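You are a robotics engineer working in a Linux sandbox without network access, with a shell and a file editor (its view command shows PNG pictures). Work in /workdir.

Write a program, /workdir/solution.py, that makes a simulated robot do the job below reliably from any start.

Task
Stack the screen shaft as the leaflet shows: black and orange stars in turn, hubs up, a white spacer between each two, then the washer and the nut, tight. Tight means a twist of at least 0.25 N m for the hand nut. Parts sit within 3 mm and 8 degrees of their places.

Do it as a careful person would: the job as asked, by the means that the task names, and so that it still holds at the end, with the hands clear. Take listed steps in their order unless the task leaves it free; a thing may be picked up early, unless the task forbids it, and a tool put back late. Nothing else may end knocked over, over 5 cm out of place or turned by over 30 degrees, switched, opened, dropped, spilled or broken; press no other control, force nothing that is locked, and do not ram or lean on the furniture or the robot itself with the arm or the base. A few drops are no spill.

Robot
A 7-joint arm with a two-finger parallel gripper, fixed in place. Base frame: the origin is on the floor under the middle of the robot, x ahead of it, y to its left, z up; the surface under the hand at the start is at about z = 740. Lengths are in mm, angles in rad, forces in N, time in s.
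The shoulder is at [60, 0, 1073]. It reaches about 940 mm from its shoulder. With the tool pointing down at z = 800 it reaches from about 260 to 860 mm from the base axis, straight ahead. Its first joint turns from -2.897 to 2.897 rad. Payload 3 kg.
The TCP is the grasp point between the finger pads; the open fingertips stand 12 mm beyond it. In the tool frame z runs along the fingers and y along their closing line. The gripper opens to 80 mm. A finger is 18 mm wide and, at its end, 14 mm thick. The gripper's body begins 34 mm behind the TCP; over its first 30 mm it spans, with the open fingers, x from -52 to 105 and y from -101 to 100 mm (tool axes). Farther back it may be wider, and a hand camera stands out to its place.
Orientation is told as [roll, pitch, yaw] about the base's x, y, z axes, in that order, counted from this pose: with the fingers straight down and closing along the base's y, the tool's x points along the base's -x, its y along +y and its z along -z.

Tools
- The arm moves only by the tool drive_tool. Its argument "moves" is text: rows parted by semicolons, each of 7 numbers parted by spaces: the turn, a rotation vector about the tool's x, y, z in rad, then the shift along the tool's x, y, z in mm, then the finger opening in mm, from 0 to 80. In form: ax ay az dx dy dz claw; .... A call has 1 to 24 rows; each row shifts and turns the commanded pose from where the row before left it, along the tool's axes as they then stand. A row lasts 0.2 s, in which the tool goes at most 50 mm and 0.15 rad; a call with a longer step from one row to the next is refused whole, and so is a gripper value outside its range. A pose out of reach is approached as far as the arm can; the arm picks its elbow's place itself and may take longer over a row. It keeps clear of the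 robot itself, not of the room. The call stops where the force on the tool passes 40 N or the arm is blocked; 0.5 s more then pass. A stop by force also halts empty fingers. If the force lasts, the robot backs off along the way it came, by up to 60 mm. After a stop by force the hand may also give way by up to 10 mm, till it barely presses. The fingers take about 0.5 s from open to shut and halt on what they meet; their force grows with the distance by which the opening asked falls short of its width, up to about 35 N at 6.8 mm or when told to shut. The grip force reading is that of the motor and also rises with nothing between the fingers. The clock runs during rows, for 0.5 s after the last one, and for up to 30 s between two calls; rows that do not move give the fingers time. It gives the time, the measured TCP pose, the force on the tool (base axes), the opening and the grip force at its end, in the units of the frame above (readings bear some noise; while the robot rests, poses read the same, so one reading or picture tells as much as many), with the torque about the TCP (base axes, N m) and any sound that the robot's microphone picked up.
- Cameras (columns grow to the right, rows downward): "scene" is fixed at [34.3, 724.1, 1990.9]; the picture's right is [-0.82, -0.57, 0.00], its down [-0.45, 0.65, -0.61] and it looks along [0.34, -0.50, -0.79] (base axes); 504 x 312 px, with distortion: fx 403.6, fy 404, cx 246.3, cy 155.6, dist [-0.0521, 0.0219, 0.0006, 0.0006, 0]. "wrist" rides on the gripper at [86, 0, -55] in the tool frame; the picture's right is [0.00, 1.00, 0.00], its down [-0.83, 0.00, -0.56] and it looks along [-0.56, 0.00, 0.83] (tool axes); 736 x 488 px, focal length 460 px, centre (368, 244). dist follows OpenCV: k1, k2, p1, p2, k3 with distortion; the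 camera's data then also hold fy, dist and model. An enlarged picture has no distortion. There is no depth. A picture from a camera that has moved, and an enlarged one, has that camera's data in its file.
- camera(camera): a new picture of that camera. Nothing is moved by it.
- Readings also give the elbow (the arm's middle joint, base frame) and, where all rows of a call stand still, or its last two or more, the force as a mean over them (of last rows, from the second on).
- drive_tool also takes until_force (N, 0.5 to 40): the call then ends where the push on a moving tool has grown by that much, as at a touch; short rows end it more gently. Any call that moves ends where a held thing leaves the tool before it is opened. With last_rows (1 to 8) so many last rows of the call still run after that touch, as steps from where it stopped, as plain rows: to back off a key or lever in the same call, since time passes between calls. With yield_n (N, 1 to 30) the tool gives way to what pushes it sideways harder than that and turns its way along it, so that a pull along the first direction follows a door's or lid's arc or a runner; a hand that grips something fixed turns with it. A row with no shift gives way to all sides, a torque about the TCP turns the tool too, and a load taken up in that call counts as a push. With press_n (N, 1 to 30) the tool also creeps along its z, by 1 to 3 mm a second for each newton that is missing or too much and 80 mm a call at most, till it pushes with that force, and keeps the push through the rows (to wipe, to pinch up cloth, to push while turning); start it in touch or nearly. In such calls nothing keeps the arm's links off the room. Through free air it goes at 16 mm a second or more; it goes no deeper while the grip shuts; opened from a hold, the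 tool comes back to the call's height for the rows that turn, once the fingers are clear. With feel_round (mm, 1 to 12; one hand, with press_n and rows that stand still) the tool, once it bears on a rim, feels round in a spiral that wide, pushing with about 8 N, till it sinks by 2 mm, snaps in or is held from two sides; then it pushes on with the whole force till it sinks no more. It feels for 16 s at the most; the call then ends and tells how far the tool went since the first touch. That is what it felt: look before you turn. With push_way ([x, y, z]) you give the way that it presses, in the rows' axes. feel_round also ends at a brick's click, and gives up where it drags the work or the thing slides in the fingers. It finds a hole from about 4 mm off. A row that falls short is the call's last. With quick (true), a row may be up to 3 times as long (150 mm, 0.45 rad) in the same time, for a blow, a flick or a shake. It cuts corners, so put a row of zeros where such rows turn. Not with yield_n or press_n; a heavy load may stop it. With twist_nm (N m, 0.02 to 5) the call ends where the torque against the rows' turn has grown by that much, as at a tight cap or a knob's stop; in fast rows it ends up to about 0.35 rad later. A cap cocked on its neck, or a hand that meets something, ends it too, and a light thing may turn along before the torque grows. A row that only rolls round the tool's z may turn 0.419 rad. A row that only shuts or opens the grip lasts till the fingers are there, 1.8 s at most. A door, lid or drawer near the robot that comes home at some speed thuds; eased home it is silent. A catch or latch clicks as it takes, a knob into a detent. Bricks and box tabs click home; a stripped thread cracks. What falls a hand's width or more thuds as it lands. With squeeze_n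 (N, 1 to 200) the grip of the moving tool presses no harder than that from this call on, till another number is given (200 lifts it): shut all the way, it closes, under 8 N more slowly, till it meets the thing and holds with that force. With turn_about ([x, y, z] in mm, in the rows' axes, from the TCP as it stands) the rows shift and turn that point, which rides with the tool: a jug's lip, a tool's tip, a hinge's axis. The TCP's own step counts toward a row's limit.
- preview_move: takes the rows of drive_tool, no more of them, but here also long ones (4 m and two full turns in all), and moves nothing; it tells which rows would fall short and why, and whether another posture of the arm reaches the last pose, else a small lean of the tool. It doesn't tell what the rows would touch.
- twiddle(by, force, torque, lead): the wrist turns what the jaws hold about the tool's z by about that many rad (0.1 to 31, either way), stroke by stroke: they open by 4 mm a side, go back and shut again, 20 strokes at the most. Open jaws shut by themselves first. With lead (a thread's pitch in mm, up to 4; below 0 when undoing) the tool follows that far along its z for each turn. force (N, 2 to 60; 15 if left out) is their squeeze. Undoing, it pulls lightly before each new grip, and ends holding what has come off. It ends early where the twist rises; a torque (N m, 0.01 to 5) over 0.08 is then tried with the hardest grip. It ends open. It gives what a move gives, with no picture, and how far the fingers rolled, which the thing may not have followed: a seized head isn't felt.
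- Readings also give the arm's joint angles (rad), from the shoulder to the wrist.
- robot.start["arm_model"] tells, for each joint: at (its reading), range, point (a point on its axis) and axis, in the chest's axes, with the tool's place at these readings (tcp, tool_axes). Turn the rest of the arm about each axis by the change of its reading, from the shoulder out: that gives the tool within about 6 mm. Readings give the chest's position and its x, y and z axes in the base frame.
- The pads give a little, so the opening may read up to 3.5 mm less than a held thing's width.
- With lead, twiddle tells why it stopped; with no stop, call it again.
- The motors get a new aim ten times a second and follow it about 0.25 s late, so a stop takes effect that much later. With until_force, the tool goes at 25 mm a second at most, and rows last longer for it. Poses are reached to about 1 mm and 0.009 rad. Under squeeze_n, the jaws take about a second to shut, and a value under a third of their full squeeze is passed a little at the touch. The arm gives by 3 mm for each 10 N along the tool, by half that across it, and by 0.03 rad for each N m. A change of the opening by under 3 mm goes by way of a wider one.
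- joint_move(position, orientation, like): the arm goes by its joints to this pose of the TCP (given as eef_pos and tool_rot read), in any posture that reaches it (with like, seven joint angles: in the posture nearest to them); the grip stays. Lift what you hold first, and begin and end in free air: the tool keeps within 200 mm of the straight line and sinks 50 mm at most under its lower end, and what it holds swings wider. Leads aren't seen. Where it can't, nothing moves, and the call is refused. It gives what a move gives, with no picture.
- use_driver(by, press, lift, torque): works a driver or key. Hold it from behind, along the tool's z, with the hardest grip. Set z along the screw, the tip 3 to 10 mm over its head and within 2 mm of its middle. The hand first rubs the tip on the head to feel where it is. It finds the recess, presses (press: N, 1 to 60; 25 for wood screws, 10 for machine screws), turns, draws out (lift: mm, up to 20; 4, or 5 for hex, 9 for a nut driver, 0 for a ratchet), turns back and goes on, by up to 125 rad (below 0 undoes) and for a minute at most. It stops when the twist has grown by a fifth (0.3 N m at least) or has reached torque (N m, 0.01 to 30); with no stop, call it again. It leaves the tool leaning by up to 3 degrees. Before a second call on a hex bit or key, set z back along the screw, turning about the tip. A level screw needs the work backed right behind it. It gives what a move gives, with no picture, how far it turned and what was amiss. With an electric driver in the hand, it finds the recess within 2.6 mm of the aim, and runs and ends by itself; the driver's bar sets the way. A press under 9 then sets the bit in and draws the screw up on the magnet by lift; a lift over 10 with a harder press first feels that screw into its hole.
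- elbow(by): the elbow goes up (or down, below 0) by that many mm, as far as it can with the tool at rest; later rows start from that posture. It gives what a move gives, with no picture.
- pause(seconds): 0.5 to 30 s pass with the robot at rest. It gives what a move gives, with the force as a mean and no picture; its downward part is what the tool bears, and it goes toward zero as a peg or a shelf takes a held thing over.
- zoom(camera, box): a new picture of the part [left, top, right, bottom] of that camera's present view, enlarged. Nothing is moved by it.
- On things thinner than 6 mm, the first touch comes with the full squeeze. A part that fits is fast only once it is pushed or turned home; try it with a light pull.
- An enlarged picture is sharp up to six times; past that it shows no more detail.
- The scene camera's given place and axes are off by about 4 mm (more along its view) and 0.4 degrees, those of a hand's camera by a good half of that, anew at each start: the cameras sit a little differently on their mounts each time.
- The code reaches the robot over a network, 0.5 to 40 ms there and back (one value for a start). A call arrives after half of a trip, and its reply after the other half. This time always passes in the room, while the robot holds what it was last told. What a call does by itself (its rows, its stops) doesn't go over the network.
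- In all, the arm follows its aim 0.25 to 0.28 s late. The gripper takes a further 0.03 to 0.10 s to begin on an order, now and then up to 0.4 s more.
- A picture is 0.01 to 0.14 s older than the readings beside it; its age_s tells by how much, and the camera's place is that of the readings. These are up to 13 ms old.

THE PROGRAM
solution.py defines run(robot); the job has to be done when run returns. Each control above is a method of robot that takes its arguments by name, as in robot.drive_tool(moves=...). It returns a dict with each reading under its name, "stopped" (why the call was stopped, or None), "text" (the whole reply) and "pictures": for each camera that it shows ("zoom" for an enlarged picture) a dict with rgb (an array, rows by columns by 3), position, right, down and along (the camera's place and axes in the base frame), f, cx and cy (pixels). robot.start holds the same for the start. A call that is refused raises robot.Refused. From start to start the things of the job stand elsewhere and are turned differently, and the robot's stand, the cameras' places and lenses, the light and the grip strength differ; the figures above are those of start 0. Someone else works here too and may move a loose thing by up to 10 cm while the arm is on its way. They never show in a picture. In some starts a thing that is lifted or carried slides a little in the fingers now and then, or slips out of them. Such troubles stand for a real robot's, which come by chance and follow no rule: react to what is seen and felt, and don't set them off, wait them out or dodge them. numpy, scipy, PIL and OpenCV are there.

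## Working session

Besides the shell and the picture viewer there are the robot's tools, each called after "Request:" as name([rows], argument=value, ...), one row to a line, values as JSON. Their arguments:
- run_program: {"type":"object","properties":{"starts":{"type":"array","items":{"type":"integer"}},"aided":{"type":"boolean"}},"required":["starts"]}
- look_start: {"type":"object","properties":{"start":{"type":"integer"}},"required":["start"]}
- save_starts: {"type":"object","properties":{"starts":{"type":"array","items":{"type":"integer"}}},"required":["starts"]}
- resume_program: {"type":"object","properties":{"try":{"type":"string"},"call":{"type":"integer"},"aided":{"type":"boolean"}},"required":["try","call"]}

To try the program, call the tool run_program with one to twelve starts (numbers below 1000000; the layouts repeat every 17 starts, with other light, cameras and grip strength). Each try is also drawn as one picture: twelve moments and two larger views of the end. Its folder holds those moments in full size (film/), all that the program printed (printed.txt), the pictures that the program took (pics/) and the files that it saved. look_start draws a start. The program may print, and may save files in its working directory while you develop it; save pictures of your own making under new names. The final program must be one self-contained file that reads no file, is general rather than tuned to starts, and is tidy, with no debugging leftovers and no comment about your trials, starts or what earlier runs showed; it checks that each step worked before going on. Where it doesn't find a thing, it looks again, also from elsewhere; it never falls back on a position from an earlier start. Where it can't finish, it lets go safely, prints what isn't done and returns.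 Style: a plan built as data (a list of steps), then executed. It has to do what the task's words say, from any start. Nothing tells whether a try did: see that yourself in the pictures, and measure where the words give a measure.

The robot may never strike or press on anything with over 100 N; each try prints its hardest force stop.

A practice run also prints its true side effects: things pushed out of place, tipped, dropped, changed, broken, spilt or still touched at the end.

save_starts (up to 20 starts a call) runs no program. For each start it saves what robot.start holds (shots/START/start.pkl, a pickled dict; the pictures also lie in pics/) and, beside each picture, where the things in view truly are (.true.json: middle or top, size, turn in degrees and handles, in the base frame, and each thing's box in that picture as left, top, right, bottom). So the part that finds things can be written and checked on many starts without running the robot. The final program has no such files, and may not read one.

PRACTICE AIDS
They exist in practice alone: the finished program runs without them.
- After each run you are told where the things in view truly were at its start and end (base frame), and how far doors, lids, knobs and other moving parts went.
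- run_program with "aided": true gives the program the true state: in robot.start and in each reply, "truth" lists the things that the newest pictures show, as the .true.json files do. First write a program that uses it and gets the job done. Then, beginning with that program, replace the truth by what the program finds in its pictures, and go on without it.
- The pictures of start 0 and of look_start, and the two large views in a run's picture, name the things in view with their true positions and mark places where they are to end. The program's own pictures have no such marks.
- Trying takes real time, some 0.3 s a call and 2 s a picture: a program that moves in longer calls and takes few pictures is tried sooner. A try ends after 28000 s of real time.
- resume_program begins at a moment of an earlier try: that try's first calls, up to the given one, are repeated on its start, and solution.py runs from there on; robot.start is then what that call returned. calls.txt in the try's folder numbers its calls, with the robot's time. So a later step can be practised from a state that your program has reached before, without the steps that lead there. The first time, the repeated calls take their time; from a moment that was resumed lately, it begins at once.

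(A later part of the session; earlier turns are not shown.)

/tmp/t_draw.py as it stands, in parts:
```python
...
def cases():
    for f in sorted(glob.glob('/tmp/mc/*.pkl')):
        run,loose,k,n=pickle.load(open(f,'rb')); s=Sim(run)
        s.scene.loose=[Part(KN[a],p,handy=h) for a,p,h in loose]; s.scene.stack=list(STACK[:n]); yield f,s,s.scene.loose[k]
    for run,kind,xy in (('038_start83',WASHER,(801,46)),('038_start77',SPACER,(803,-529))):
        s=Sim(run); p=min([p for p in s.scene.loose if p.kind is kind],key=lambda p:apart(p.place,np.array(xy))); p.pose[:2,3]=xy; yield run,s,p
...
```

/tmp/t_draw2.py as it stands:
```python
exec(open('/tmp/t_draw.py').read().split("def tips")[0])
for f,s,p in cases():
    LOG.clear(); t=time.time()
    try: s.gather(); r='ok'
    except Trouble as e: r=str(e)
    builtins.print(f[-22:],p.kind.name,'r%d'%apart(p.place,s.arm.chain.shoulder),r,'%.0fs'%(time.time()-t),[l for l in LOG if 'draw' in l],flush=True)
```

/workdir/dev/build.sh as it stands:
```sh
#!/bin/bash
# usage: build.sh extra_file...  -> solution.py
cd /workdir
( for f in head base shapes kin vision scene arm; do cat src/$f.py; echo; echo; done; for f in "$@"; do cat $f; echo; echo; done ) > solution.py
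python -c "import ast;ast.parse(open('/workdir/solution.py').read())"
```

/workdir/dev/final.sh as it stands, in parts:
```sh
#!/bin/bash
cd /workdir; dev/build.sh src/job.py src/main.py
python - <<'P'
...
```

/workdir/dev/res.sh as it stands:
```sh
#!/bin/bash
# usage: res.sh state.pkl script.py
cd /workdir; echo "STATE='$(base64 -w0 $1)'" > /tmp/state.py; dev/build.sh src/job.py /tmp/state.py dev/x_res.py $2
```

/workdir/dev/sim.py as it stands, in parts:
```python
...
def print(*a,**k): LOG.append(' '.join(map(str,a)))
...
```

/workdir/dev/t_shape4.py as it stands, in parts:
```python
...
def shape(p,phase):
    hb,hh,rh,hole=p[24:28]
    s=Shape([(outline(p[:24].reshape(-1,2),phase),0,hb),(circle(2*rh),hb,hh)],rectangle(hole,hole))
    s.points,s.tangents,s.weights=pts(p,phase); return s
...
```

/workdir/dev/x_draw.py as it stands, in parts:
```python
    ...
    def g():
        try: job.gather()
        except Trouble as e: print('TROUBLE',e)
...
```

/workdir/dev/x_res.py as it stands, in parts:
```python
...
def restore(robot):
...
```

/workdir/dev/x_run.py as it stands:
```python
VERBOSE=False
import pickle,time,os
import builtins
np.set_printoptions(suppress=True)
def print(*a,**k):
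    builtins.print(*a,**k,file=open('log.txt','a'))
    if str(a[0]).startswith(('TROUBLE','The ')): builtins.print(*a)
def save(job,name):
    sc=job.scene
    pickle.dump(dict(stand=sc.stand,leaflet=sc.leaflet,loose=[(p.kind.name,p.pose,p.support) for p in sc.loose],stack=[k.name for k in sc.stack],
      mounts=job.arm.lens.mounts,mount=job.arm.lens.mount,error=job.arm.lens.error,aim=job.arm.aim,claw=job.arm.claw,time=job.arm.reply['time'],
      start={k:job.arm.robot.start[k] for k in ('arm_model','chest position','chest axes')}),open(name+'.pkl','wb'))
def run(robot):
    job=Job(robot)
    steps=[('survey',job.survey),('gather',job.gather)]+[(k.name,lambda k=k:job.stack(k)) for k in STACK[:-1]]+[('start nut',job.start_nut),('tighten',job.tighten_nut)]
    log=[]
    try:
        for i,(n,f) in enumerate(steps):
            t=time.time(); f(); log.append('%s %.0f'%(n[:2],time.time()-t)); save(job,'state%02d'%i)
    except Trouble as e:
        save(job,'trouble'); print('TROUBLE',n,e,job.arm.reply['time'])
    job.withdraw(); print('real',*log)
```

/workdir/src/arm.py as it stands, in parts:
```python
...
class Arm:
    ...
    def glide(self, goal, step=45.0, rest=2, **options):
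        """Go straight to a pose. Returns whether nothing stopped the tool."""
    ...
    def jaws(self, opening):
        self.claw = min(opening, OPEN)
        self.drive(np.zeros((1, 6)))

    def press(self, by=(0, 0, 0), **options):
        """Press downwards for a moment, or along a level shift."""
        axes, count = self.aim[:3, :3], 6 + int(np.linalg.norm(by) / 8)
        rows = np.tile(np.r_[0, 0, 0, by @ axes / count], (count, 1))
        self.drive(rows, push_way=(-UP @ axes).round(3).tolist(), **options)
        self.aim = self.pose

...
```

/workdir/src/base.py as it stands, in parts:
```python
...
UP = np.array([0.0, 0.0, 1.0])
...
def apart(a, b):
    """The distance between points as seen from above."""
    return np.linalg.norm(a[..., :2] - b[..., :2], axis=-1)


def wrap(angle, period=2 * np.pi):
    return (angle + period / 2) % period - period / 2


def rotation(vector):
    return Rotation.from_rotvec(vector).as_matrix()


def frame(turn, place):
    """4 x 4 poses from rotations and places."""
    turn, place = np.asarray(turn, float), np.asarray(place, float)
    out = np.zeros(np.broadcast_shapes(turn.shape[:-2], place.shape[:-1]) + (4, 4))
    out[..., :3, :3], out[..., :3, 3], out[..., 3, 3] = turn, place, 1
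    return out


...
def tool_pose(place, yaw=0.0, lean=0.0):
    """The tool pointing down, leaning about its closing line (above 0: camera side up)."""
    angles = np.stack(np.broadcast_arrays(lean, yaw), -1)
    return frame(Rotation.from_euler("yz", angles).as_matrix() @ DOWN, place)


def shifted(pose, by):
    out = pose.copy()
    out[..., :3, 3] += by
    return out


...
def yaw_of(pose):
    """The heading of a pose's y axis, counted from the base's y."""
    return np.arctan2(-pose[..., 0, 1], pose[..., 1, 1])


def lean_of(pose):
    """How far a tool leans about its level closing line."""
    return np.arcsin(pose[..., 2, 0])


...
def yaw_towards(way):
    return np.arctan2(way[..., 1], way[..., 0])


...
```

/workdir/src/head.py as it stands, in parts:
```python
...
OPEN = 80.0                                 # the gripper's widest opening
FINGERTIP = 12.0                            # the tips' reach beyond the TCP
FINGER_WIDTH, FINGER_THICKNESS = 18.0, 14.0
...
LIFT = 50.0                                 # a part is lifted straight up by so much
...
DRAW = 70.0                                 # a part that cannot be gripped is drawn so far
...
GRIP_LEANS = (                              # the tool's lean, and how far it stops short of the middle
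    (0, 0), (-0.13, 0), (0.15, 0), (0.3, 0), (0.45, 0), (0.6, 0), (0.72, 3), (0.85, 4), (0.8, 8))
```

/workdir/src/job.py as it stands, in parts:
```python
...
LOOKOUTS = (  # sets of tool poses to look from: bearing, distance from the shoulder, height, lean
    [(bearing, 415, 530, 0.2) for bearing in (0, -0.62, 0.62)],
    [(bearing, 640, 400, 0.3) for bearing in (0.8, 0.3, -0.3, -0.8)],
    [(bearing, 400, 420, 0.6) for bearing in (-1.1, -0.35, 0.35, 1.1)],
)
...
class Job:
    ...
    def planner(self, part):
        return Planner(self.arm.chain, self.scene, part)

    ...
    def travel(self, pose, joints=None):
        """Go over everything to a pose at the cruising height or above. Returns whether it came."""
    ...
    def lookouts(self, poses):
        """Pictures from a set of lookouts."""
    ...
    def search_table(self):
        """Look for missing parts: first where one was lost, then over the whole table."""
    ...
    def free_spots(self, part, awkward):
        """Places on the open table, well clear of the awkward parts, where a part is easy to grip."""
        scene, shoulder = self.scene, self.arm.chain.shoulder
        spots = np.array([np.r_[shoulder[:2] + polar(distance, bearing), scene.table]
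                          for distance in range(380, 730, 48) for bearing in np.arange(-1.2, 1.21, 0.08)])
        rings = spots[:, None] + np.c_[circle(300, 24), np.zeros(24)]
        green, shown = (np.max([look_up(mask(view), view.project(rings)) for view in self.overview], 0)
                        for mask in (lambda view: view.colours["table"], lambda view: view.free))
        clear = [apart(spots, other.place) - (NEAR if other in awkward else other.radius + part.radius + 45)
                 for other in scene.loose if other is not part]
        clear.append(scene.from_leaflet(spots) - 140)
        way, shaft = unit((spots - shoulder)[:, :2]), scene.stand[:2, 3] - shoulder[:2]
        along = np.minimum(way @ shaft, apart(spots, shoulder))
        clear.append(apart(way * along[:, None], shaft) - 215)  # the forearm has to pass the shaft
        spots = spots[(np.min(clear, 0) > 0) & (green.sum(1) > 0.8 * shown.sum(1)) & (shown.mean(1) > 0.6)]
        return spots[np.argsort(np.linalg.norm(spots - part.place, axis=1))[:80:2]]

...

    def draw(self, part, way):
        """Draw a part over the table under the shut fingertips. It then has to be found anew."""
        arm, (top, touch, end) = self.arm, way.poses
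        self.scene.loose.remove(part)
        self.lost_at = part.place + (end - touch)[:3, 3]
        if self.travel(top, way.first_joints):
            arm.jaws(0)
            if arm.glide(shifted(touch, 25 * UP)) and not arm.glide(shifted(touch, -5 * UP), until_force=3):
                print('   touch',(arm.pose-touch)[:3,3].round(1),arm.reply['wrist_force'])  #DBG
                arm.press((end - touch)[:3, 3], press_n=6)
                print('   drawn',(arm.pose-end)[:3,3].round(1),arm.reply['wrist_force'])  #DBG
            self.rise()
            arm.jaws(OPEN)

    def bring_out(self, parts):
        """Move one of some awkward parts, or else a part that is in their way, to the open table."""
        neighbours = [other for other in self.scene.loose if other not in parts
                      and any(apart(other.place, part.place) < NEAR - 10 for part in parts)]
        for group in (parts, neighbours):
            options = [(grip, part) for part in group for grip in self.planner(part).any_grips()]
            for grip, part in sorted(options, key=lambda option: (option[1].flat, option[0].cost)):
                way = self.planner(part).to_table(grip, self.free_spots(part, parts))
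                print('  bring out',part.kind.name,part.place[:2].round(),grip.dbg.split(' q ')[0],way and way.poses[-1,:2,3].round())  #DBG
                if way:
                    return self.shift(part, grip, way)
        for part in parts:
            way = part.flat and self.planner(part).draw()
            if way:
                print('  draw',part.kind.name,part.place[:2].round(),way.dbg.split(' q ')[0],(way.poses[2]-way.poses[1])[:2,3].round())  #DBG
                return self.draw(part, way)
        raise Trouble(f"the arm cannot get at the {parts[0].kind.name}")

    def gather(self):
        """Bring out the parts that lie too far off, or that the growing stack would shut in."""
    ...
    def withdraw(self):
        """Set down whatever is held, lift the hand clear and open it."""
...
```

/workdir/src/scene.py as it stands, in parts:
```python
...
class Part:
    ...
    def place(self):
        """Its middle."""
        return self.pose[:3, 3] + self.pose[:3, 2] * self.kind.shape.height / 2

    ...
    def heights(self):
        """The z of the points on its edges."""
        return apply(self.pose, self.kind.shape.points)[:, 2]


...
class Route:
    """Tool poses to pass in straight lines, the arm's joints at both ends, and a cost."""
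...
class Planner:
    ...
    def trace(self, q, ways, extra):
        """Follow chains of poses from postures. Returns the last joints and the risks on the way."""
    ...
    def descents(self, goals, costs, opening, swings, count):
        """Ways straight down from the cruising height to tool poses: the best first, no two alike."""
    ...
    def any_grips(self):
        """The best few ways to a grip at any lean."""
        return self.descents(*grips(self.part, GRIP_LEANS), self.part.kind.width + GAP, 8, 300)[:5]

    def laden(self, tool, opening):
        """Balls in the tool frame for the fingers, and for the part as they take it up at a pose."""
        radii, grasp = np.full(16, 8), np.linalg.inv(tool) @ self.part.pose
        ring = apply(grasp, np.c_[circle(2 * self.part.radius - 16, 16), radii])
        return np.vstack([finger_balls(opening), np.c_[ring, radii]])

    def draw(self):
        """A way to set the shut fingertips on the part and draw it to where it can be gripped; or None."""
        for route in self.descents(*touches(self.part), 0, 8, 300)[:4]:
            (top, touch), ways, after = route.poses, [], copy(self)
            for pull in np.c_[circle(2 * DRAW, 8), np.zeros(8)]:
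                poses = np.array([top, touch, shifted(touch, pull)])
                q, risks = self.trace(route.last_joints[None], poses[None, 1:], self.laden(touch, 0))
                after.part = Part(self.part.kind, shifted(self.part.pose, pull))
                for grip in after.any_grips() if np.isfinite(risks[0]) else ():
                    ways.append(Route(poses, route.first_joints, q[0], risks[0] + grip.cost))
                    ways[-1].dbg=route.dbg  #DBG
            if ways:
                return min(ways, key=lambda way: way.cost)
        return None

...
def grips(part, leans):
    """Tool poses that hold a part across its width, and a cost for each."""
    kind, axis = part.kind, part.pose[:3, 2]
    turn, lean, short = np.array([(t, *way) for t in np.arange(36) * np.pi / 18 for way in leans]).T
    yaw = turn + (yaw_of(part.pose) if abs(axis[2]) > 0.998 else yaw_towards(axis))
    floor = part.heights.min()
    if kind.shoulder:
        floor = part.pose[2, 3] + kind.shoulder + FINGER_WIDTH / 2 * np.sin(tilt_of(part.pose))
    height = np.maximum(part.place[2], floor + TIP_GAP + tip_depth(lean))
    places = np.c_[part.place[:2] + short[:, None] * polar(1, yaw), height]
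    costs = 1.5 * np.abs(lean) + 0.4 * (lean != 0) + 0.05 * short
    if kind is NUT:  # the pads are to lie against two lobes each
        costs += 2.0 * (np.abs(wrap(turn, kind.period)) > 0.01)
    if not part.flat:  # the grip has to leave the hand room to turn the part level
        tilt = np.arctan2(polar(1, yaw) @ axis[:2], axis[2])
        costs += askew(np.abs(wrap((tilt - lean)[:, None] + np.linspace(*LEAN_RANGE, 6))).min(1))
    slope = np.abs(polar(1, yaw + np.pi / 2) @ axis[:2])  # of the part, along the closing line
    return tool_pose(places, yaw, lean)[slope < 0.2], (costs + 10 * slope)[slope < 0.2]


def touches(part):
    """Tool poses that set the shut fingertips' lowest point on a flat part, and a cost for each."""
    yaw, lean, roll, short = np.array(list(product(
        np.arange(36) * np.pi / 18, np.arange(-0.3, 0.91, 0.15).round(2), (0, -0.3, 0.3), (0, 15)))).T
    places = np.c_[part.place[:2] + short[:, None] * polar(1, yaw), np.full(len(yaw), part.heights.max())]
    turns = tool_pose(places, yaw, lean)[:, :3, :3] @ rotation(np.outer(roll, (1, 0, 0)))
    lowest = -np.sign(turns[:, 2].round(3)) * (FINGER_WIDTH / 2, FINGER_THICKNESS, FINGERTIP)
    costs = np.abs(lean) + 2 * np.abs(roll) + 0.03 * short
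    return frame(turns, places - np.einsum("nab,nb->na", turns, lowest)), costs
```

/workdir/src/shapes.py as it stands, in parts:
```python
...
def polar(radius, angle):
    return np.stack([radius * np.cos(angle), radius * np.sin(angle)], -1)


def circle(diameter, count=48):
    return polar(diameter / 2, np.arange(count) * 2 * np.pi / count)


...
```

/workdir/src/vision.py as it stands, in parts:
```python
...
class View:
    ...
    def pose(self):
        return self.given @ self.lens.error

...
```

```bash
cd /workdir; cat > /tmp/sub.py <<'E'
def sub(f,a,b):
    s=open(f).read(); assert s.count(a)==1,(f,a,s.count(a)); open(f,'w').write(s.replace(a,b))
E
python - <<'E'
exec(open('/tmp/sub.py').read())
s=open('src/scene.py').read(); s=s[:s.index('def touches(part)')]+'''def hooks(part):
    """Tool poses that set a corner of the shut fingertips in a flat part's hole, and a cost for each."""
    yaw, lean, roll = np.array(list(product(
        np.arange(36) * np.pi / 18, (-0.3, 0.3, 0.45, 0.6, 0.75, 0.9), (-0.3, 0.3)))).T
    turns = tool_pose((0, 0, 0), yaw, lean)[:, :3, :3] @ rotation(np.outer(roll, (1, 0, 0)))
    corners = -np.sign(turns[:, 2]) * (FINGER_WIDTH / 2, FINGER_THICKNESS, FINGERTIP)
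    hole = part.pose[:3, 3] + (part.kind.shape.height - 4) * UP
    return frame(turns, hole - np.einsum("nab,nb->na", turns, corners)), np.abs(lean)
'''
open('src/scene.py','w').write(s)
sub('src/scene.py','''        """A way to set the shut fingertips on the part and draw it to where it can be gripped; or None."""
        for route in self.descents(*touches(self.part), 0, 8, 300)[:4]:
            (top, touch), ways, after = route.poses, [], copy(self)
            for pull in np.c_[circle(2 * DRAW, 8), np.zeros(8)]:
                poses = np.array([top, touch, shifted(touch, pull)])
                q, risks = self.trace(route.last_joints[None], poses[None, 1:], self.laden(touch, 0))
''','''        """A way to hook a fingertip in the part and draw it to where it can be gripped; or None."""
        for route in self.descents(*hooks(self.part), 0, 8, 300)[:4]:
            ways, after = [], copy(self)
            for pull in np.c_[circle(2 * DRAW, 8), np.zeros(8)]:
                poses = np.vstack([route.poses, shifted(route.poses[::-1], pull)])
                q, risks = self.trace(route.last_joints[None], poses[None, 1:], self.laden(poses[1], 0))
''')
sub('src/scene.py','''0.4 * (lean != 0) + 0.05 * short''','''0.4 * (lean != 0) + 0.01 * short ** 2''')
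sub('src/head.py','''    (0, 0), (-0.13, 0), (0.15, 0), (0.3, 0), (0.45, 0), (0.6, 0), (0.72, 3), (0.85, 4), (0.8, 8))''',
'''    (0, 0), (-0.13, 0), (0.15, 0), (0.3, 0), (0.45, 0), (0.6, 0),
    (0.72, 3), (0.85, 4), (0.8, 8), (0.8, 13), (0.8, 18))''')
sub('src/job.py','''        spots = np.array([np.r_[shoulder[:2] + polar(distance, bearing), scene.table]
                          for distance in range(380, 730, 48) for bearing in np.arange(-1.2, 1.21, 0.08)])
''','''        limit = 820 if apart(part.place, shoulder) > 880 else 730  # a very far part comes in by stages
        spots = np.array([np.r_[shoulder[:2] + polar(distance, bearing), scene.table]
                          for distance in range(380, limit, 48) for bearing in np.arange(-1.2, 1.21, 0.08)])
''')
sub('src/job.py','''        """Draw a part over the table under the shut fingertips. It then has to be found anew."""
        arm, (top, touch, end) = self.arm, way.poses
''','''        """Draw a part over the table with a fingertip in its hole. It then has to be found anew."""
        arm, (top, touch, end, _) = self.arm, way.poses
''')
E
python /tmp/t_draw2.py
```

```text
c/037_start41_0_20.pkl spacer r898 ok 6s []
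c/037_start42_0_15.pkl washer r667 ok 31s ['  draw washer [726. -45.] room 1.01 slack 0.59 swing 0 cost 2.26 yaw 0.91 lean 0.45 [ 0. 70.]']
c/037_start45_0_10.pkl black star r912 the arm cannot get at the black star 4s []
c/038_start57_0_15.pkl spacer r897 ok 5s []
c/038_start61_0_15.pkl spacer r710 ok 20s ['  draw spacer [770. -20.] room 0.94 slack 0.53 swing 1 cost 1.48 yaw -1.51 lean 0.90 [  0. -70.]']
c/038_start71_0_16.pkl nut r919 the arm cannot get at the nut 8s []
mc/038_start71_0_8.pkl spacer r972 the arm cannot get at the spacer 0s []
mc/038_start77_0_7.pkl spacer r931 the arm cannot get at the spacer 0s []
mc/038_start83_0_2.pkl nut r902 ok 5s []
038_start83 washer r742 the arm cannot get at the washer 37s []
038_start77 spacer r912 the arm cannot get at the spacer 12s []
```

```bash
cd /workdir; cat > /tmp/t_83.py <<'E'
exec(open('/tmp/t_draw.py').read().split("def tips")[0])
f,s,p=list(cases())[-2]; pl=s.planner(p)
builtins.print(s.scene.stand[:3,3],s.scene.leaflet[:3,3],[(o.kind.name[:2],o.place[:2].round().tolist()) for o in s.scene.loose])
R=pl.descents(*hooks(p),0,8,300); builtins.print(len(R))
for route in R[:8]:
    out=[]
    for pull in np.c_[circle(2 * DRAW, 8), np.zeros(8)]:
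        poses = np.vstack([route.poses, shifted(route.poses[::-1], pull)])
        q, risks = pl.trace(route.last_joints[None], poses[None, 1:], pl.laden(poses[1], 0)); out.append('%.2f/%.2f'%(pl.dbg[0][0],pl.dbg[1][0]))
    builtins.print(route.dbg.split(' q ')[0],route.poses[1][2,1].round(2),out)
for d in (70,100,130):
  for pull in np.c_[circle(2 * d, 8), np.zeros(8)][[1,2,3,5,6]]:
    a=copy(pl); a.part=Part(p.kind,shifted(p.pose,pull)); G=a.any_grips(); builtins.print(pull.round(),[g.dbg.split(' q ')[0] for g in G[:1]])
E
python /tmp/t_83.py
```

```text
[690.2   49.98 739.54] [870.06 -37.62 740.  ] [('bl', [528.0, 157.0]), ('bl', [753.0, 273.0]), ('bl', [651.0, -338.0]), ('or', [640.0, -141.0]), ('or', [587.0, 425.0]), ('sp', [791.0, -166.0]), ('sp', [789.0, -237.0]), ('sp', [786.0, -334.0]), ('sp', [792.0, -29.0]), ('wa', [801.0, 46.0]), ('nu', [881.0, 325.0])]
6
room 0.63 slack 0.25 swing 6 cost 3.96 yaw 0.79 lean 0.30 -0.28 ['-0.52/0.00', '0.08/0.00', '0.13/0.18', '-1.04/0.23', '-1.00/0.24', '-1.00/0.24', '-1.18/0.21', '-0.86/0.00']
room 0.86 slack 0.53 swing 2 cost 4.40 yaw 1.01 lean 0.45 -0.27 ['-0.37/0.00', '-0.15/0.00', '0.47/0.00', '-1.00/0.54', '-1.00/0.55', '-1.21/0.57', '-1.34/0.48', '-1.02/0.00']
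room 0.92 slack 0.37 swing 4 cost 4.79 yaw 1.01 lean 0.45 -0.27 ['-0.35/0.00', '-0.13/0.00', '0.47/0.00', '-1.00/0.37', '-1.00/0.38', '-1.00/0.39', '-1.00/0.32', '-0.80/0.00']
room 0.59 slack 0.17 swing 8 cost 5.22 yaw 2.53 lean 0.30 0.28 ['-0.87/0.00', '-0.30/0.00', '0.24/0.12', '-1.00/0.15', '-1.00/0.15', '-1.26/0.15', '-1.50/0.13', '-0.69/0.08']
room 0.25 slack 0.33 swing 6 cost 5.87 yaw -0.79 lean -0.30 -0.28 ['-0.63/0.00', '-0.33/0.00', '0.07/0.26', '-1.00/0.31', '-1.20/0.32', '-1.11/0.32', '-1.47/0.28', '-0.84/0.00']
room 0.29 slack 0.38 swing 8 cost 5.95 yaw 2.66 lean 0.45 0.27 ['-0.50/0.19', '0.28/0.22', '-0.16/0.30', '-1.00/0.36', '-1.00/0.37', '-1.66/0.38', '-1.82/0.34', '-1.20/0.25']
[49. 49.  0.] ['room 0.63 slack 0.52 swing 7 cost 4.86 yaw 2.79 lean 0.60']
[ 0. 70.  0.] ['room 1.02 slack 0.67 swing 0 cost 1.59 yaw 1.92 lean 0.72']
[-49.  49.   0.] []
[-49. -49.   0.] []
[ -0. -70.   0.] ['room 0.67 slack 0.39 swing 8 cost 3.89 yaw 3.14 lean 0.30']
[71. 71.  0.] ['room 0.47 slack 0.55 swing 7 cost 6.53 yaw 2.97 lean 0.72']
[  0. 100.   0.] ['room 1.20 slack 0.59 swing 3 cost 0.39 yaw 0.17 lean 0.00']
[-71.  71.   0.] ['room 0.32 slack 0.27 swing 7 cost 5.33 yaw -2.09 lean 0.00']
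[-71. -71.   0.] ['room 0.73 slack 0.39 swing 7 cost 3.49 yaw 2.27 lean -0.13']
[  -0. -100.    0.] ['room 0.85 slack 0.30 swing 5 cost 5.43 yaw -0.70 lean 0.15']
[92. 92.  0.] ['room 0.42 slack 0.50 swing 6 cost 9.66 yaw 2.97 lean 0.80']
[  0. 130.   0.] ['room 1.51 slack 0.67 swing 0 cost 0.05 yaw 2.09 lean 0.00']
[-92.  92.   0.] ['room 0.66 slack 0.34 swing 1 cost 4.10 yaw -1.57 lean 0.00']
[-92. -92.   0.] ['room 0.92 slack 0.91 swing 3 cost 0.87 yaw 1.57 lean 0.00']
[  -0. -130.    0.] ['room 0.78 slack 0.64 swing 5 cost 3.05 yaw 2.44 lean 0.30']
```

```bash
cd /workdir; python - <<'E'
exec(open('/tmp/sub.py').read())
sub('src/scene.py','''            ways, after = [], copy(self)
            for pull in np.c_[circle(2 * DRAW, 8), np.zeros(8)]:
                poses = np.vstack([route.poses, shifted(route.poses[::-1], pull)])
                q, risks = self.trace(route.last_joints[None], poses[None, 1:], self.laden(poses[1], 0))
''','''            (top, touch), ways, after = route.poses, [], copy(self)
            for pull in np.c_[circle(2 * DRAW, 8), np.zeros(8)]:
                poses = np.array([top, touch, shifted(touch, pull), shifted(touch, pull + LIFT * UP), top])
                q, risks = self.trace(route.last_joints[None], poses[None, 1:], self.laden(touch, 0))
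''')
s=open('src/job.py').read(); a=s.index('    def draw(self'); b=s.index('    def bring_out')
s=s[:a]+'''    def draw(self, part, way):
        """Draw a part over the table with a fingertip in its hole. It then has to be found anew."""
        arm, (top, touch, end, lifted, _) = self.arm, way.poses
        self.scene.loose.remove(part)
        self.lost_at = part.place + (end - touch)[:3, 3]
        if self.travel(top, way.first_joints):
            arm.jaws(0)
            if arm.glide(shifted(touch, 25 * UP)) and not arm.glide(shifted(touch, -5 * UP), until_force=3):
                print('   touch',(arm.pose-touch)[:3,3].round(1),arm.reply['wrist_force'])  #DBG
                arm.press((end - touch)[:3, 3], press_n=6)
                print('   drawn',(arm.pose-end)[:3,3].round(1),arm.reply['wrist_force'])  #DBG
                arm.glide(lifted)
            arm.glide(top)
            arm.jaws(OPEN)

'''+s[b:]
open('src/job.py','w').write(s)
E
python /tmp/t_draw2.py
cat > dev/x_draw.py <<'E'
VERBOSE=False
def shove(job,part,target,yaw,lean):
    arm=job.arm; pl=job.planner(part); P,c=hooks(part)
    c=3*np.abs(wrap(yaw_of(P)-yaw))+5*np.abs(lean_of(P)-lean); d=np.r_[np.array(target)-part.place[:2],0]
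    for r in pl.descents(P,c,0,5,200):
        top,touch=r.poses; poses=np.array([top,touch,shifted(touch,d),shifted(touch,d+LIFT*UP),top])
        if np.isfinite(pl.trace(r.last_joints[None],poses[None,1:],pl.laden(touch,0))[1][0]): break
    else: print('no shove'); return part
    print('shove',part.kind.name,r.dbg.split(' q ')[0]); job.draw(part,Route(poses,r.first_joints,0,0))
    job.search_table(); p=job.scene.loose[-1]; print('  now',p.place.round(),'wanted',target,apart(p.place,arm.chain.shoulder).round()); return p
def run(robot):
    job=restore(robot); arm=job.arm; sc=job.scene; sh=arm.chain.shoulder
    job.overview=job.lookouts(LOOKOUTS[0])
    for p in sc.loose: p.handy=True
    near=lambda *xy:min(sc.loose,key=lambda p:apart(p.place,np.array(xy)))
    def g():
        try: job.gather()
        except Trouble as e: print('TROUBLE',e)
    part=near(757,-272)
    part=shove(job,part,(750,-160),-1.57,0.45); shove(job,part,(722,-62),-1.5,0.9); g()
    part=near(425,376)
    part=shove(job,part,(425,280),1.57,0.45); part=shove(job,part,(400,370),1.57,0.6); part=shove(job,part,(330,370),1.57,0.3)
    part=near(492,445)
    part=shove(job,part,(492,530),1.57,0.45); part=shove(job,part,(570,530),1.57,0.6); part=shove(job,part,(570,460),1.57,0.3)
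    part=near(754,160); shove(job,part,(700,200),1.57,0.45)
    job.withdraw()
E
dev/res.sh runs/026_start8/state01.pkl dev/x_draw.py
```

```text
c/037_start41_0_20.pkl spacer r898 ok 5s []
c/037_start42_0_15.pkl washer r667 ok 29s ['  draw washer [726. -45.] room 1.01 slack 0.59 swing 0 cost 2.26 yaw 0.91 lean 0.45 [ 0. 70.]']
c/037_start45_0_10.pkl black star r912 the arm cannot get at the black star 3s []
c/038_start57_0_15.pkl spacer r897 ok 6s []
c/038_start61_0_15.pkl spacer r710 ok 18s ['  draw spacer [770. -20.] room 0.94 slack 0.53 swing 1 cost 1.48 yaw -1.51 lean 0.90 [  0. -70.]']
c/038_start71_0_16.pkl nut r919 the arm cannot get at the nut 9s []
mc/038_start71_0_8.pkl spacer r972 the arm cannot get at the spacer 1s []
mc/038_start77_0_7.pkl spacer r931 the arm cannot get at the spacer 1s []
mc/038_start83_0_2.pkl nut r902 ok 5s []
038_start83 washer r742 ok 41s ['  draw washer [801.  46.] room 0.86 slack 0.53 swing 2 cost 4.40 yaw 1.01 lean 0.45 [ 0. 70.]']
038_start77 spacer r912 the arm cannot get at the spacer 12s []
```

Request:
resume_program(try="026_start8", call=45)

```text
start 8: the program ran to its end; ended at 401 s after 176 calls; force stops 0; side effects: none; picture: runs/041_start8/film.png
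truly, at the start (base frame, mm): screen star middle [519.0, 130.0, 752.0], turned -105.0 degrees; star spacer middle [686.0, -198.0, 748.0], turned -100.0 degrees; screen star middle [539.0, -218.0, 752.0], turned -86.0 degrees; star spacer middle [758.0, -272.0, 748.0], turned -119.0 degrees; screen star middle [540.0, -425.0, 752.0], turned -137.0 degrees; star spacer middle [663.0, -284.0, 748.0], turned -61.0 degrees; screen star middle [575.0, 328.0, 752.0], turned -105.0 degrees; star spacer middle [756.0, -474.0, 748.0], turned -84.0 degrees; screen star middle [755.0, 160.0, 752.0], turned -178.0 degrees; end washer middle [767.0, 15.0, 745.0], turned -110.0 degrees; hand nut middle [803.0, 314.0, 750.0], turned -69.0 degrees
truly, at the end (base frame, mm): screen star middle [519.0, 130.0, 752.0], turned -105.0 degrees; star spacer middle [686.0, -198.0, 748.0], turned -100.0 degrees; screen star middle [539.0, -218.0, 752.0], turned -86.0 degrees; star spacer middle [667.0, -381.0, 748.0], turned -132.0 degrees; screen star middle [540.0, -425.0, 752.0], turned -137.0 degrees; star spacer middle [663.0, -284.0, 748.0], turned -61.0 degrees; screen star middle [575.0, 328.0, 752.0], turned -105.0 degrees; star spacer middle [756.0, -474.0, 748.0], turned -84.0 degrees; screen star middle [707.0, 196.0, 752.0], turned 179.0 degrees; end washer middle [331.0, 371.0, 745.0], turned -67.0 degrees; hand nut middle [570.0, 460.0, 750.0], turned -42.0 degrees
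shove spacer room 2.46 slack 0.67 swing 0 cost 0.19 yaw -1.53 lean 0.45
   touch [1.4 0.7 0.4] [-0.6, -0.3, 0.3]
   drawn [ 1.9 -1.5  3.8] [0.5, -2.1, 7.2]
   identify spacer [ 754. -177.  744.] flat 0.99 0.73
  now [ 757. -176.  748.] wanted (750, -160) 718.0
no shove
  bring out spacer [ 757. -176.] room 1.45 slack 0.38 swing 0 cost 1.23 yaw -2.17 lean 0.45 [ 667. -380.]
   pick spacer dz -0.3 False 152.9 42.5 [0.3, -0.2, -0.5]
shove washer room 8.14 slack 0.93 swing 0 cost 0.15 yaw 1.53 lean 0.45
   touch [0.1 0.3 2.6] [-0.8, -0.4, 0.7]
   drawn [-0.1  1.3  2.6] [1.6, 2.1, 5.0]
   identify washer [422. 282. 750.] flat 0.99 0.70
  now [423. 282. 745.] wanted (425, 280) 460.0
shove washer room 8.04 slack 0.76 swing 0 cost 0.04 yaw 1.57 lean 0.60
   touch [0.4 0.4 2.5] [-0.5, -0.2, 0.8]
   drawn [2.1 0.5 2.2] [0.4, -1.4, 6.0]
   identify washer [402. 370. 748.] flat 0.99 0.72
  now [402. 370. 745.] wanted (400, 370) 504.0
shove washer room 4.92 slack 0.95 swing 0 cost 0.25 yaw 1.65 lean 0.30
   touch [-0.2  0.4  2.5] [-0.9, -0.2, 1.7]
   drawn [0.6 1.  2.2] [1.2, 0.2, 5.4]
   identify washer [330. 370. 750.] flat 0.99 0.73
  now [331. 371. 745.] wanted (330, 370) 459.0
shove nut room 9.32 slack 0.87 swing 0 cost 0.13 yaw 1.61 lean 0.45
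   touch [-2.2 -0.4  3.4] [0.0, -0.3, 1.8]
   drawn [-0.7 -0.2  3.4] [-0.6, -0.9, 5.1]
   identify nut [494. 530. 754.] flat 0.97 0.61
  now [495. 529. 750.] wanted (492, 530) 685.0
shove nut room 9.65 slack 0.83 swing 0 cost 1.58 yaw 2.09 lean 0.60
   touch [-0.7  0.8  2.1] [-0.9, 0.3, 0.5]
   drawn [-1.   0.   2.9] [-1.6, -0.9, 7.0]
   identify nut [560. 524. 754.] flat 0.97 0.59
  now [560. 525. 750.] wanted (570, 530) 725.0
shove nut room 10.72 slack 0.75 swing 0 cost 0.27 yaw 1.49 lean 0.30
   touch [-1.2  0.9  1.7] [-0.8, -1.8, 0.0]
   drawn [-1.6  1.6  1.7] [-0.2, 0.5, 3.6]
   identify nut [570. 460. 754.] flat 0.97 0.58
  now [570. 461. 750.] wanted (570, 460) 687.0
shove black star room 1.61 slack 0.85 swing 0 cost 0.12 yaw 1.53 lean 0.45
   touch [-0.8 -1.2  0.4] [-0.3, -0.4, 0.7]
   drawn [ 0.1 -1.4 -1.2] [1.6, -1.1, 5.3]
   identify black star [707. 196. 744.] flat 0.95 0.60
  now [707. 196. 752.] wanted (700, 200) 676.0
```

```bash
cd /workdir; cut -c1-200 runs/041_start8/printed.txt
```

```text
shove spacer room 2.46 slack 0.67 swing 0 cost 0.19 yaw -1.53 lean 0.45
   touch [1.4 0.7 0.4] [-0.6, -0.3, 0.3]
   drawn [ 1.9 -1.5  3.8] [0.5, -2.1, 7.2]
   identify spacer [ 754. -177.  744.] flat 0.99 0.73
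  now [ 757. -176.  748.] wanted (750, -160) 718.0
no shove
  bring out spacer [ 757. -176.] room 1.45 slack 0.38 swing 0 cost 1.23 yaw -2.17 lean 0.45 [ 667. -380.]
   pick spacer dz -0.3 False 152.9 42.5 [0.3, -0.2, -0.5]
shove washer room 8.14 slack 0.93 swing 0 cost 0.15 yaw 1.53 lean 0.45
   touch [0.1 0.3 2.6] [-0.8, -0.4, 0.7]
   drawn [-0.1  1.3  2.6] [1.6, 2.1, 5.0]
   identify washer [422. 282. 750.] flat 0.99 0.70
  now [423. 282. 745.] wanted (425, 280) 460.0
shove washer room 8.04 slack 0.76 swing 0 cost 0.04 yaw 1.57 lean 0.60
   touch [0.4 0.4 2.5] [-0.5, -0.2, 0.8]
   drawn [2.1 0.5 2.2] [0.4, -1.4, 6.0]
   identify washer [402. 370. 748.] flat 0.99 0.72
  now [402. 370. 745.] wanted (400, 370) 504.0
shove washer room 4.92 slack 0.95 swing 0 cost 0.25 yaw 1.65 lean 0.30
   touch [-0.2  0.4  2.5] [-0.9, -0.2, 1.7]
   drawn [0.6 1.  2.2] [1.2, 0.2, 5.4]
   identify washer [330. 370. 750.] flat 0.99 0.73
  now [331. 371. 745.] wanted (330, 370) 459.0
shove nut room 9.32 slack 0.87 swing 0 cost 0.13 yaw 1.61 lean 0.45
   touch [-2.2 -0.4  3.4] [0.0, -0.3, 1.8]
   drawn [-0.7 -0.2  3.4] [-0.6, -0.9, 5.1]
   identify nut [494. 530. 754.] flat 0.97 0.61
  now [495. 529. 750.] wanted (492, 530) 685.0
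shove nut room 9.65 slack 0.83 swing 0 cost 1.58 yaw 2.09 lean 0.60
   touch [-0.7  0.8  2.1] [-0.9, 0.3, 0.5]
   drawn [-1.   0.   2.9] [-1.6, -0.9, 7.0]
   identify nut [560. 524. 754.] flat 0.97 0.59
  now [560. 525. 750.] wanted (570, 530) 725.0
shove nut room 10.72 slack 0.75 swing 0 cost 0.27 yaw 1.49 lean 0.30
   touch [-1.2  0.9  1.7] [-0.8, -1.8, 0.0]
   drawn [-1.6  1.6  1.7] [-0.2, 0.5, 3.6]
   identify nut [570. 460. 754.] flat 0.97 0.58
  now [570. 461. 750.] wanted (570, 460) 687.0
shove black star room 1.61 slack 0.85 swing 0 cost 0.12 yaw 1.53 lean 0.45
   touch [-0.8 -1.2  0.4] [-0.3, -0.4, 0.7]
   drawn [ 0.1 -1.4 -1.2] [1.6, -1.1, 5.3]
   identify black star [707. 196. 744.] flat 0.95 0.60
  now [707. 196. 752.] wanted (700, 200) 676.0
```

```bash
cd /workdir
cat > dev/x_far.py <<'E'
VERBOSE=False
def touches(part):
    yaw, lean, short = np.array(list(product(np.arange(36) * np.pi / 18, np.arange(-0.3, 0.91, 0.15).round(2), (0, 15)))).T
    places = np.c_[part.place[:2] + short[:, None] * polar(1, yaw), np.full(len(yaw), part.heights.max())]
    turns = tool_pose(places, yaw, lean)[:, :3, :3]
    lowest = -np.sign(turns[:, 2].round(3)) * (FINGER_WIDTH / 2, FINGER_THICKNESS, FINGERTIP)
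    return frame(turns, places - np.einsum("nab,nb->na", turns, lowest)), short
def shove(job,part,target,yaw,lean,short=0):
    arm=job.arm; pl=job.planner(part); P,sh=touches(part)
    c=3*np.abs(wrap(yaw_of(P)-yaw))+5*np.abs(lean_of(P)-lean)+0.3*np.abs(sh-short)
    ok=np.argsort(c)[:200]
    r=pl.descents(P[ok],c[ok],0,3,100)[0]; top,touch=r.poses; print('shove',part.kind.name,r.dbg.split(' q ')[0])
    assert job.travel(top,r.first_joints); arm.jaws(0); arm.glide(shifted(touch,25*UP)); arm.glide(shifted(touch,-5*UP),until_force=3)
    d=np.r_[np.array(target)-part.place[:2],0]; n=int(np.linalg.norm(d)/100)+1
    for i in range(n): arm.press(d/n,press_n=6)
    d=(arm.pose-touch)[:3,3]
    arm.glide(shifted(arm.aim,40*UP)); arm.glide(top); arm.jaws(OPEN); job.scene.loose.remove(part); job.lost_at=part.place+d
    job.search_table(); p=job.scene.loose[-1]; print('  now',p.place.round(),apart(p.place,arm.chain.shoulder).round()); return p
def run(robot):
    job=restore(robot); arm=job.arm; sc=job.scene; sh=arm.chain.shoulder
    job.overview=job.lookouts(LOOKOUTS[0])
    for p in sc.loose: p.handy=True
    near=lambda *xy:min(sc.loose,key=lambda p:apart(p.place,np.array(xy)))
    def g():
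        try: job.gather()
        except Trouble as e: print('TROUBLE',e); sc.loose[-1].handy=True
    part=near(756,-475); b=yaw_towards(part.place-sh)
    shove(job,part,sh[:2]+polar(906,b),b+np.pi,0.9,15); g()
    for xy,b in (((492,445),0.58),((425,376),0.8)):
        part=near(*xy)
        part=shove(job,part,sh[:2]+polar(790,b),b,0); shove(job,part,sh[:2]+polar(900,b),b+np.pi,0.75,15); g()
    job.withdraw()
E
dev/res.sh runs/026_start8/state01.pkl dev/x_far.py
```

```text
(no output)
```

Request:
resume_program(try="026_start8", call=45)

```text
start 8: the program ran to its end; ended at 599 s after 235 calls; force stops 4, the hardest at 40 N; side effects: screen washer on the floor; picture: runs/042_start8/film.png
truly, at the start (base frame, mm): screen star middle [519.0, 130.0, 752.0], turned -105.0 degrees; star spacer middle [686.0, -198.0, 748.0], turned -100.0 degrees; screen star middle [539.0, -218.0, 752.0], turned -86.0 degrees; star spacer middle [758.0, -272.0, 748.0], turned -119.0 degrees; screen star middle [540.0, -425.0, 752.0], turned -137.0 degrees; star spacer middle [663.0, -284.0, 748.0], turned -61.0 degrees; screen star middle [575.0, 328.0, 752.0], turned -105.0 degrees; star spacer middle [756.0, -474.0, 748.0], turned -84.0 degrees; screen star middle [755.0, 160.0, 752.0], turned -178.0 degrees; end washer middle [767.0, 15.0, 745.0], turned -110.0 degrees; hand nut middle [803.0, 314.0, 750.0], turned -69.0 degrees
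truly, at the end (base frame, mm): screen star middle [519.0, 130.0, 752.0], turned -105.0 degrees; star spacer middle [686.0, -198.0, 748.0], turned -100.0 degrees; screen star middle [539.0, -218.0, 752.0], turned -86.0 degrees; star spacer middle [758.0, -272.0, 748.0], turned -119.0 degrees; screen star middle [540.0, -425.0, 752.0], turned -137.0 degrees; star spacer middle [663.0, -284.0, 748.0], turned -61.0 degrees; screen star middle [575.0, 328.0, 752.0], turned -105.0 degrees; star spacer middle [667.0, -382.0, 748.0], turned -82.0 degrees; screen star middle [755.0, 160.0, 752.0], turned -178.0 degrees; end washer middle [198.0, 841.0, 5.0], turned -75.0 degrees; hand nut middle [831.0, 503.0, 750.0], turned -48.0 degrees
0, 0.0] F [0.5, 0.3, 1.6] T [0.03, -0.01, 0.0] w 0.1 stopped in row 5: the force on the tool passed its limit at 40 N (the readings are from after the stop); the commanded pose is now the measured one []
   identify nut [652. 437. 752.] flat 0.97 0.61
  now [651. 436. 750.] 735.0
shove nut room 6.76 slack 0.23 swing 0 cost 0.89 yaw -2.62 lean 0.75
   identify nut [830. 504. 752.] flat 0.96 0.60
  now [829. 503. 750.] 919.0
TROUBLE the arm cannot get at the nut
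shove washer room 10.00 slack 0.72 swing 0 cost 0.25 yaw 0.87 lean 0.00
   t 267.0 [428.0, 379.3, 762.2] err [0.0, 0.0, 0.0, 0.0, 0.0, 0.0] F [-1.4, -0.5, 3.0] T [0.02, -0.03, -0.02] w 0.0 stopped in row 3: the force on the tool passed its limit at 40 N (the readings are from after the stop); the commanded pose is now the measured one []
   t 267.9 [428.8, 380.4, 762.4] err [0.0, 0.0, 0.0, 0.0, 0.0, 0.0] F [0.6, 0.3, 0.7] T [0.0, 0.01, 0.01] w 0.0 stopped in row 2: the force on the tool passed its limit at 40 N (the readings are from after the stop); the commanded pose is now the measured one []
   t 269.4 [440.9, 393.2, 762.1] err [0.0, 0.0, 0.0, 0.0, 0.0, 0.0] F [0.4, -0.4, 0.6] T [0.0, -0.03, 0.0] w 0.0 stopped in row 5: the force on the tool passed its limit at 40 N (the readings are from after the stop); the commanded pose is now the measured one []
   identify washer [432. 387. 748.] flat 0.99 0.75
  now [433. 387. 745.] 537.0
shove washer room 9.31 slack 0.59 swing 0 cost 2.42 yaw 3.14 lean 0.75
   t 313.1 [651.6, 629.9, 761.3] err [0.0, 0.0, 0.0, 0.0, 0.0, 0.0] F [0.0, 0.6, 0.5] T [0.03, 0.05, 0.02] w 0.2 None ['out of reach, approached as far as the arm can: row 13 (row 13: the arm is stretched; short by 1.0 mm and 0.0 rad)', 'heard: thud']
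   identify washer [195. -14. 738.] flat 0.21 0.05
   stray washer [195.4 -12.7 757. ] tilt 1.22 support 0.35
   refused
   refused
   identify washer [188. -48. 738.] flat 0.15 0.04
   stray washer [184.7 -48.4 761. ] tilt 1.36 support 0.25
   identify washer [170.  75. 778.] flat 0.00 0.05
   stray washer [175.7  74.9 774.9] tilt 1.04 support 0.27
  now [829. 503. 750.] 919.0
   identify washer [190.  -2. 738.] flat 0.13 0.02
   stray washer [196.1  -3.  775.7] tilt 0.94 support 0.36
   refused
   refused
   identify washer [ 170. -130.  738.] flat 0.12 0.04
   stray washer [ 166.1 -122.8  735.6] tilt 1.34 support 0.17
   identify washer [170.  80. 778.] flat 0.00 0.04
   stray washer [177.6  77.2 778.1] tilt 1.04 support 0.27
TROUBLE not found: washer
```

```bash
cd /workdir; cut -c1-200 runs/042_start8/printed.txt | head -22
```

```text
shove spacer room 5.55 slack 0.29 swing 0 cost 0.66 yaw 2.62 lean 0.90
   identify spacer [ 805. -508.  750.] flat 0.99 0.65
  now [ 806. -508.  748.] 903.0
  bring out spacer [ 806. -508.] room 6.09 slack 0.31 swing 0 cost 4.39 yaw 2.54 lean 0.80 [ 737. -424.]
   pick spacer dz -0.7 False 145.2 42.1 [0.3, -0.2, -0.5]
  bring out spacer [ 748. -431.] room 4.80 slack 0.55 swing 0 cost 0.91 yaw 1.71 lean 0.30 [ 667. -380.]
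   pick spacer dz -0.4 False 168.7 43.1 [0.5, 0.1, -0.1]
shove nut room 8.87 slack 1.09 swing 0 cost 0.22 yaw 0.52 lean 0.00
   t 192.5 [508.5, 445.3, 772.1] err [0.0, 0.0, 0.0, 0.0, 0.0, 0.0] F [0.5, 0.3, 1.6] T [0.03, -0.01, 0.0] w 0.1 stopped in row 5: the force on the tool passed its limit at 40 N (the readings are from
   identify nut [652. 437. 752.] flat 0.97 0.61
  now [651. 436. 750.] 735.0
shove nut room 6.76 slack 0.23 swing 0 cost 0.89 yaw -2.62 lean 0.75
   identify nut [830. 504. 752.] flat 0.96 0.60
  now [829. 503. 750.] 919.0
TROUBLE the arm cannot get at the nut
shove washer room 10.00 slack 0.72 swing 0 cost 0.25 yaw 0.87 lean 0.00
   t 267.0 [428.0, 379.3, 762.2] err [0.0, 0.0, 0.0, 0.0, 0.0, 0.0] F [-1.4, -0.5, 3.0] T [0.02, -0.03, -0.02] w 0.0 stopped in row 3: the force on the tool passed its limit at 40 N (the readings are 
   t 267.9 [428.8, 380.4, 762.4] err [0.0, 0.0, 0.0, 0.0, 0.0, 0.0] F [0.6, 0.3, 0.7] T [0.0, 0.01, 0.01] w 0.0 stopped in row 2: the force on the tool passed its limit at 40 N (the readings are from 
   t 269.4 [440.9, 393.2, 762.1] err [0.0, 0.0, 0.0, 0.0, 0.0, 0.0] F [0.4, -0.4, 0.6] T [0.0, -0.03, 0.0] w 0.0 stopped in row 5: the force on the tool passed its limit at 40 N (the readings are from
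   identify washer [432. 387. 748.] flat 0.99 0.75
  now [433. 387. 745.] 537.0
shove washer room 9.31 slack 0.59 swing 0 cost 2.42 yaw 3.14 lean 0.75
```

```bash
cd /workdir; mkdir -p bak/src_043; cp src/*.py bak/src_043; dev/build.sh src/job.py dev/x_run.py
```

```text
(no output)
```

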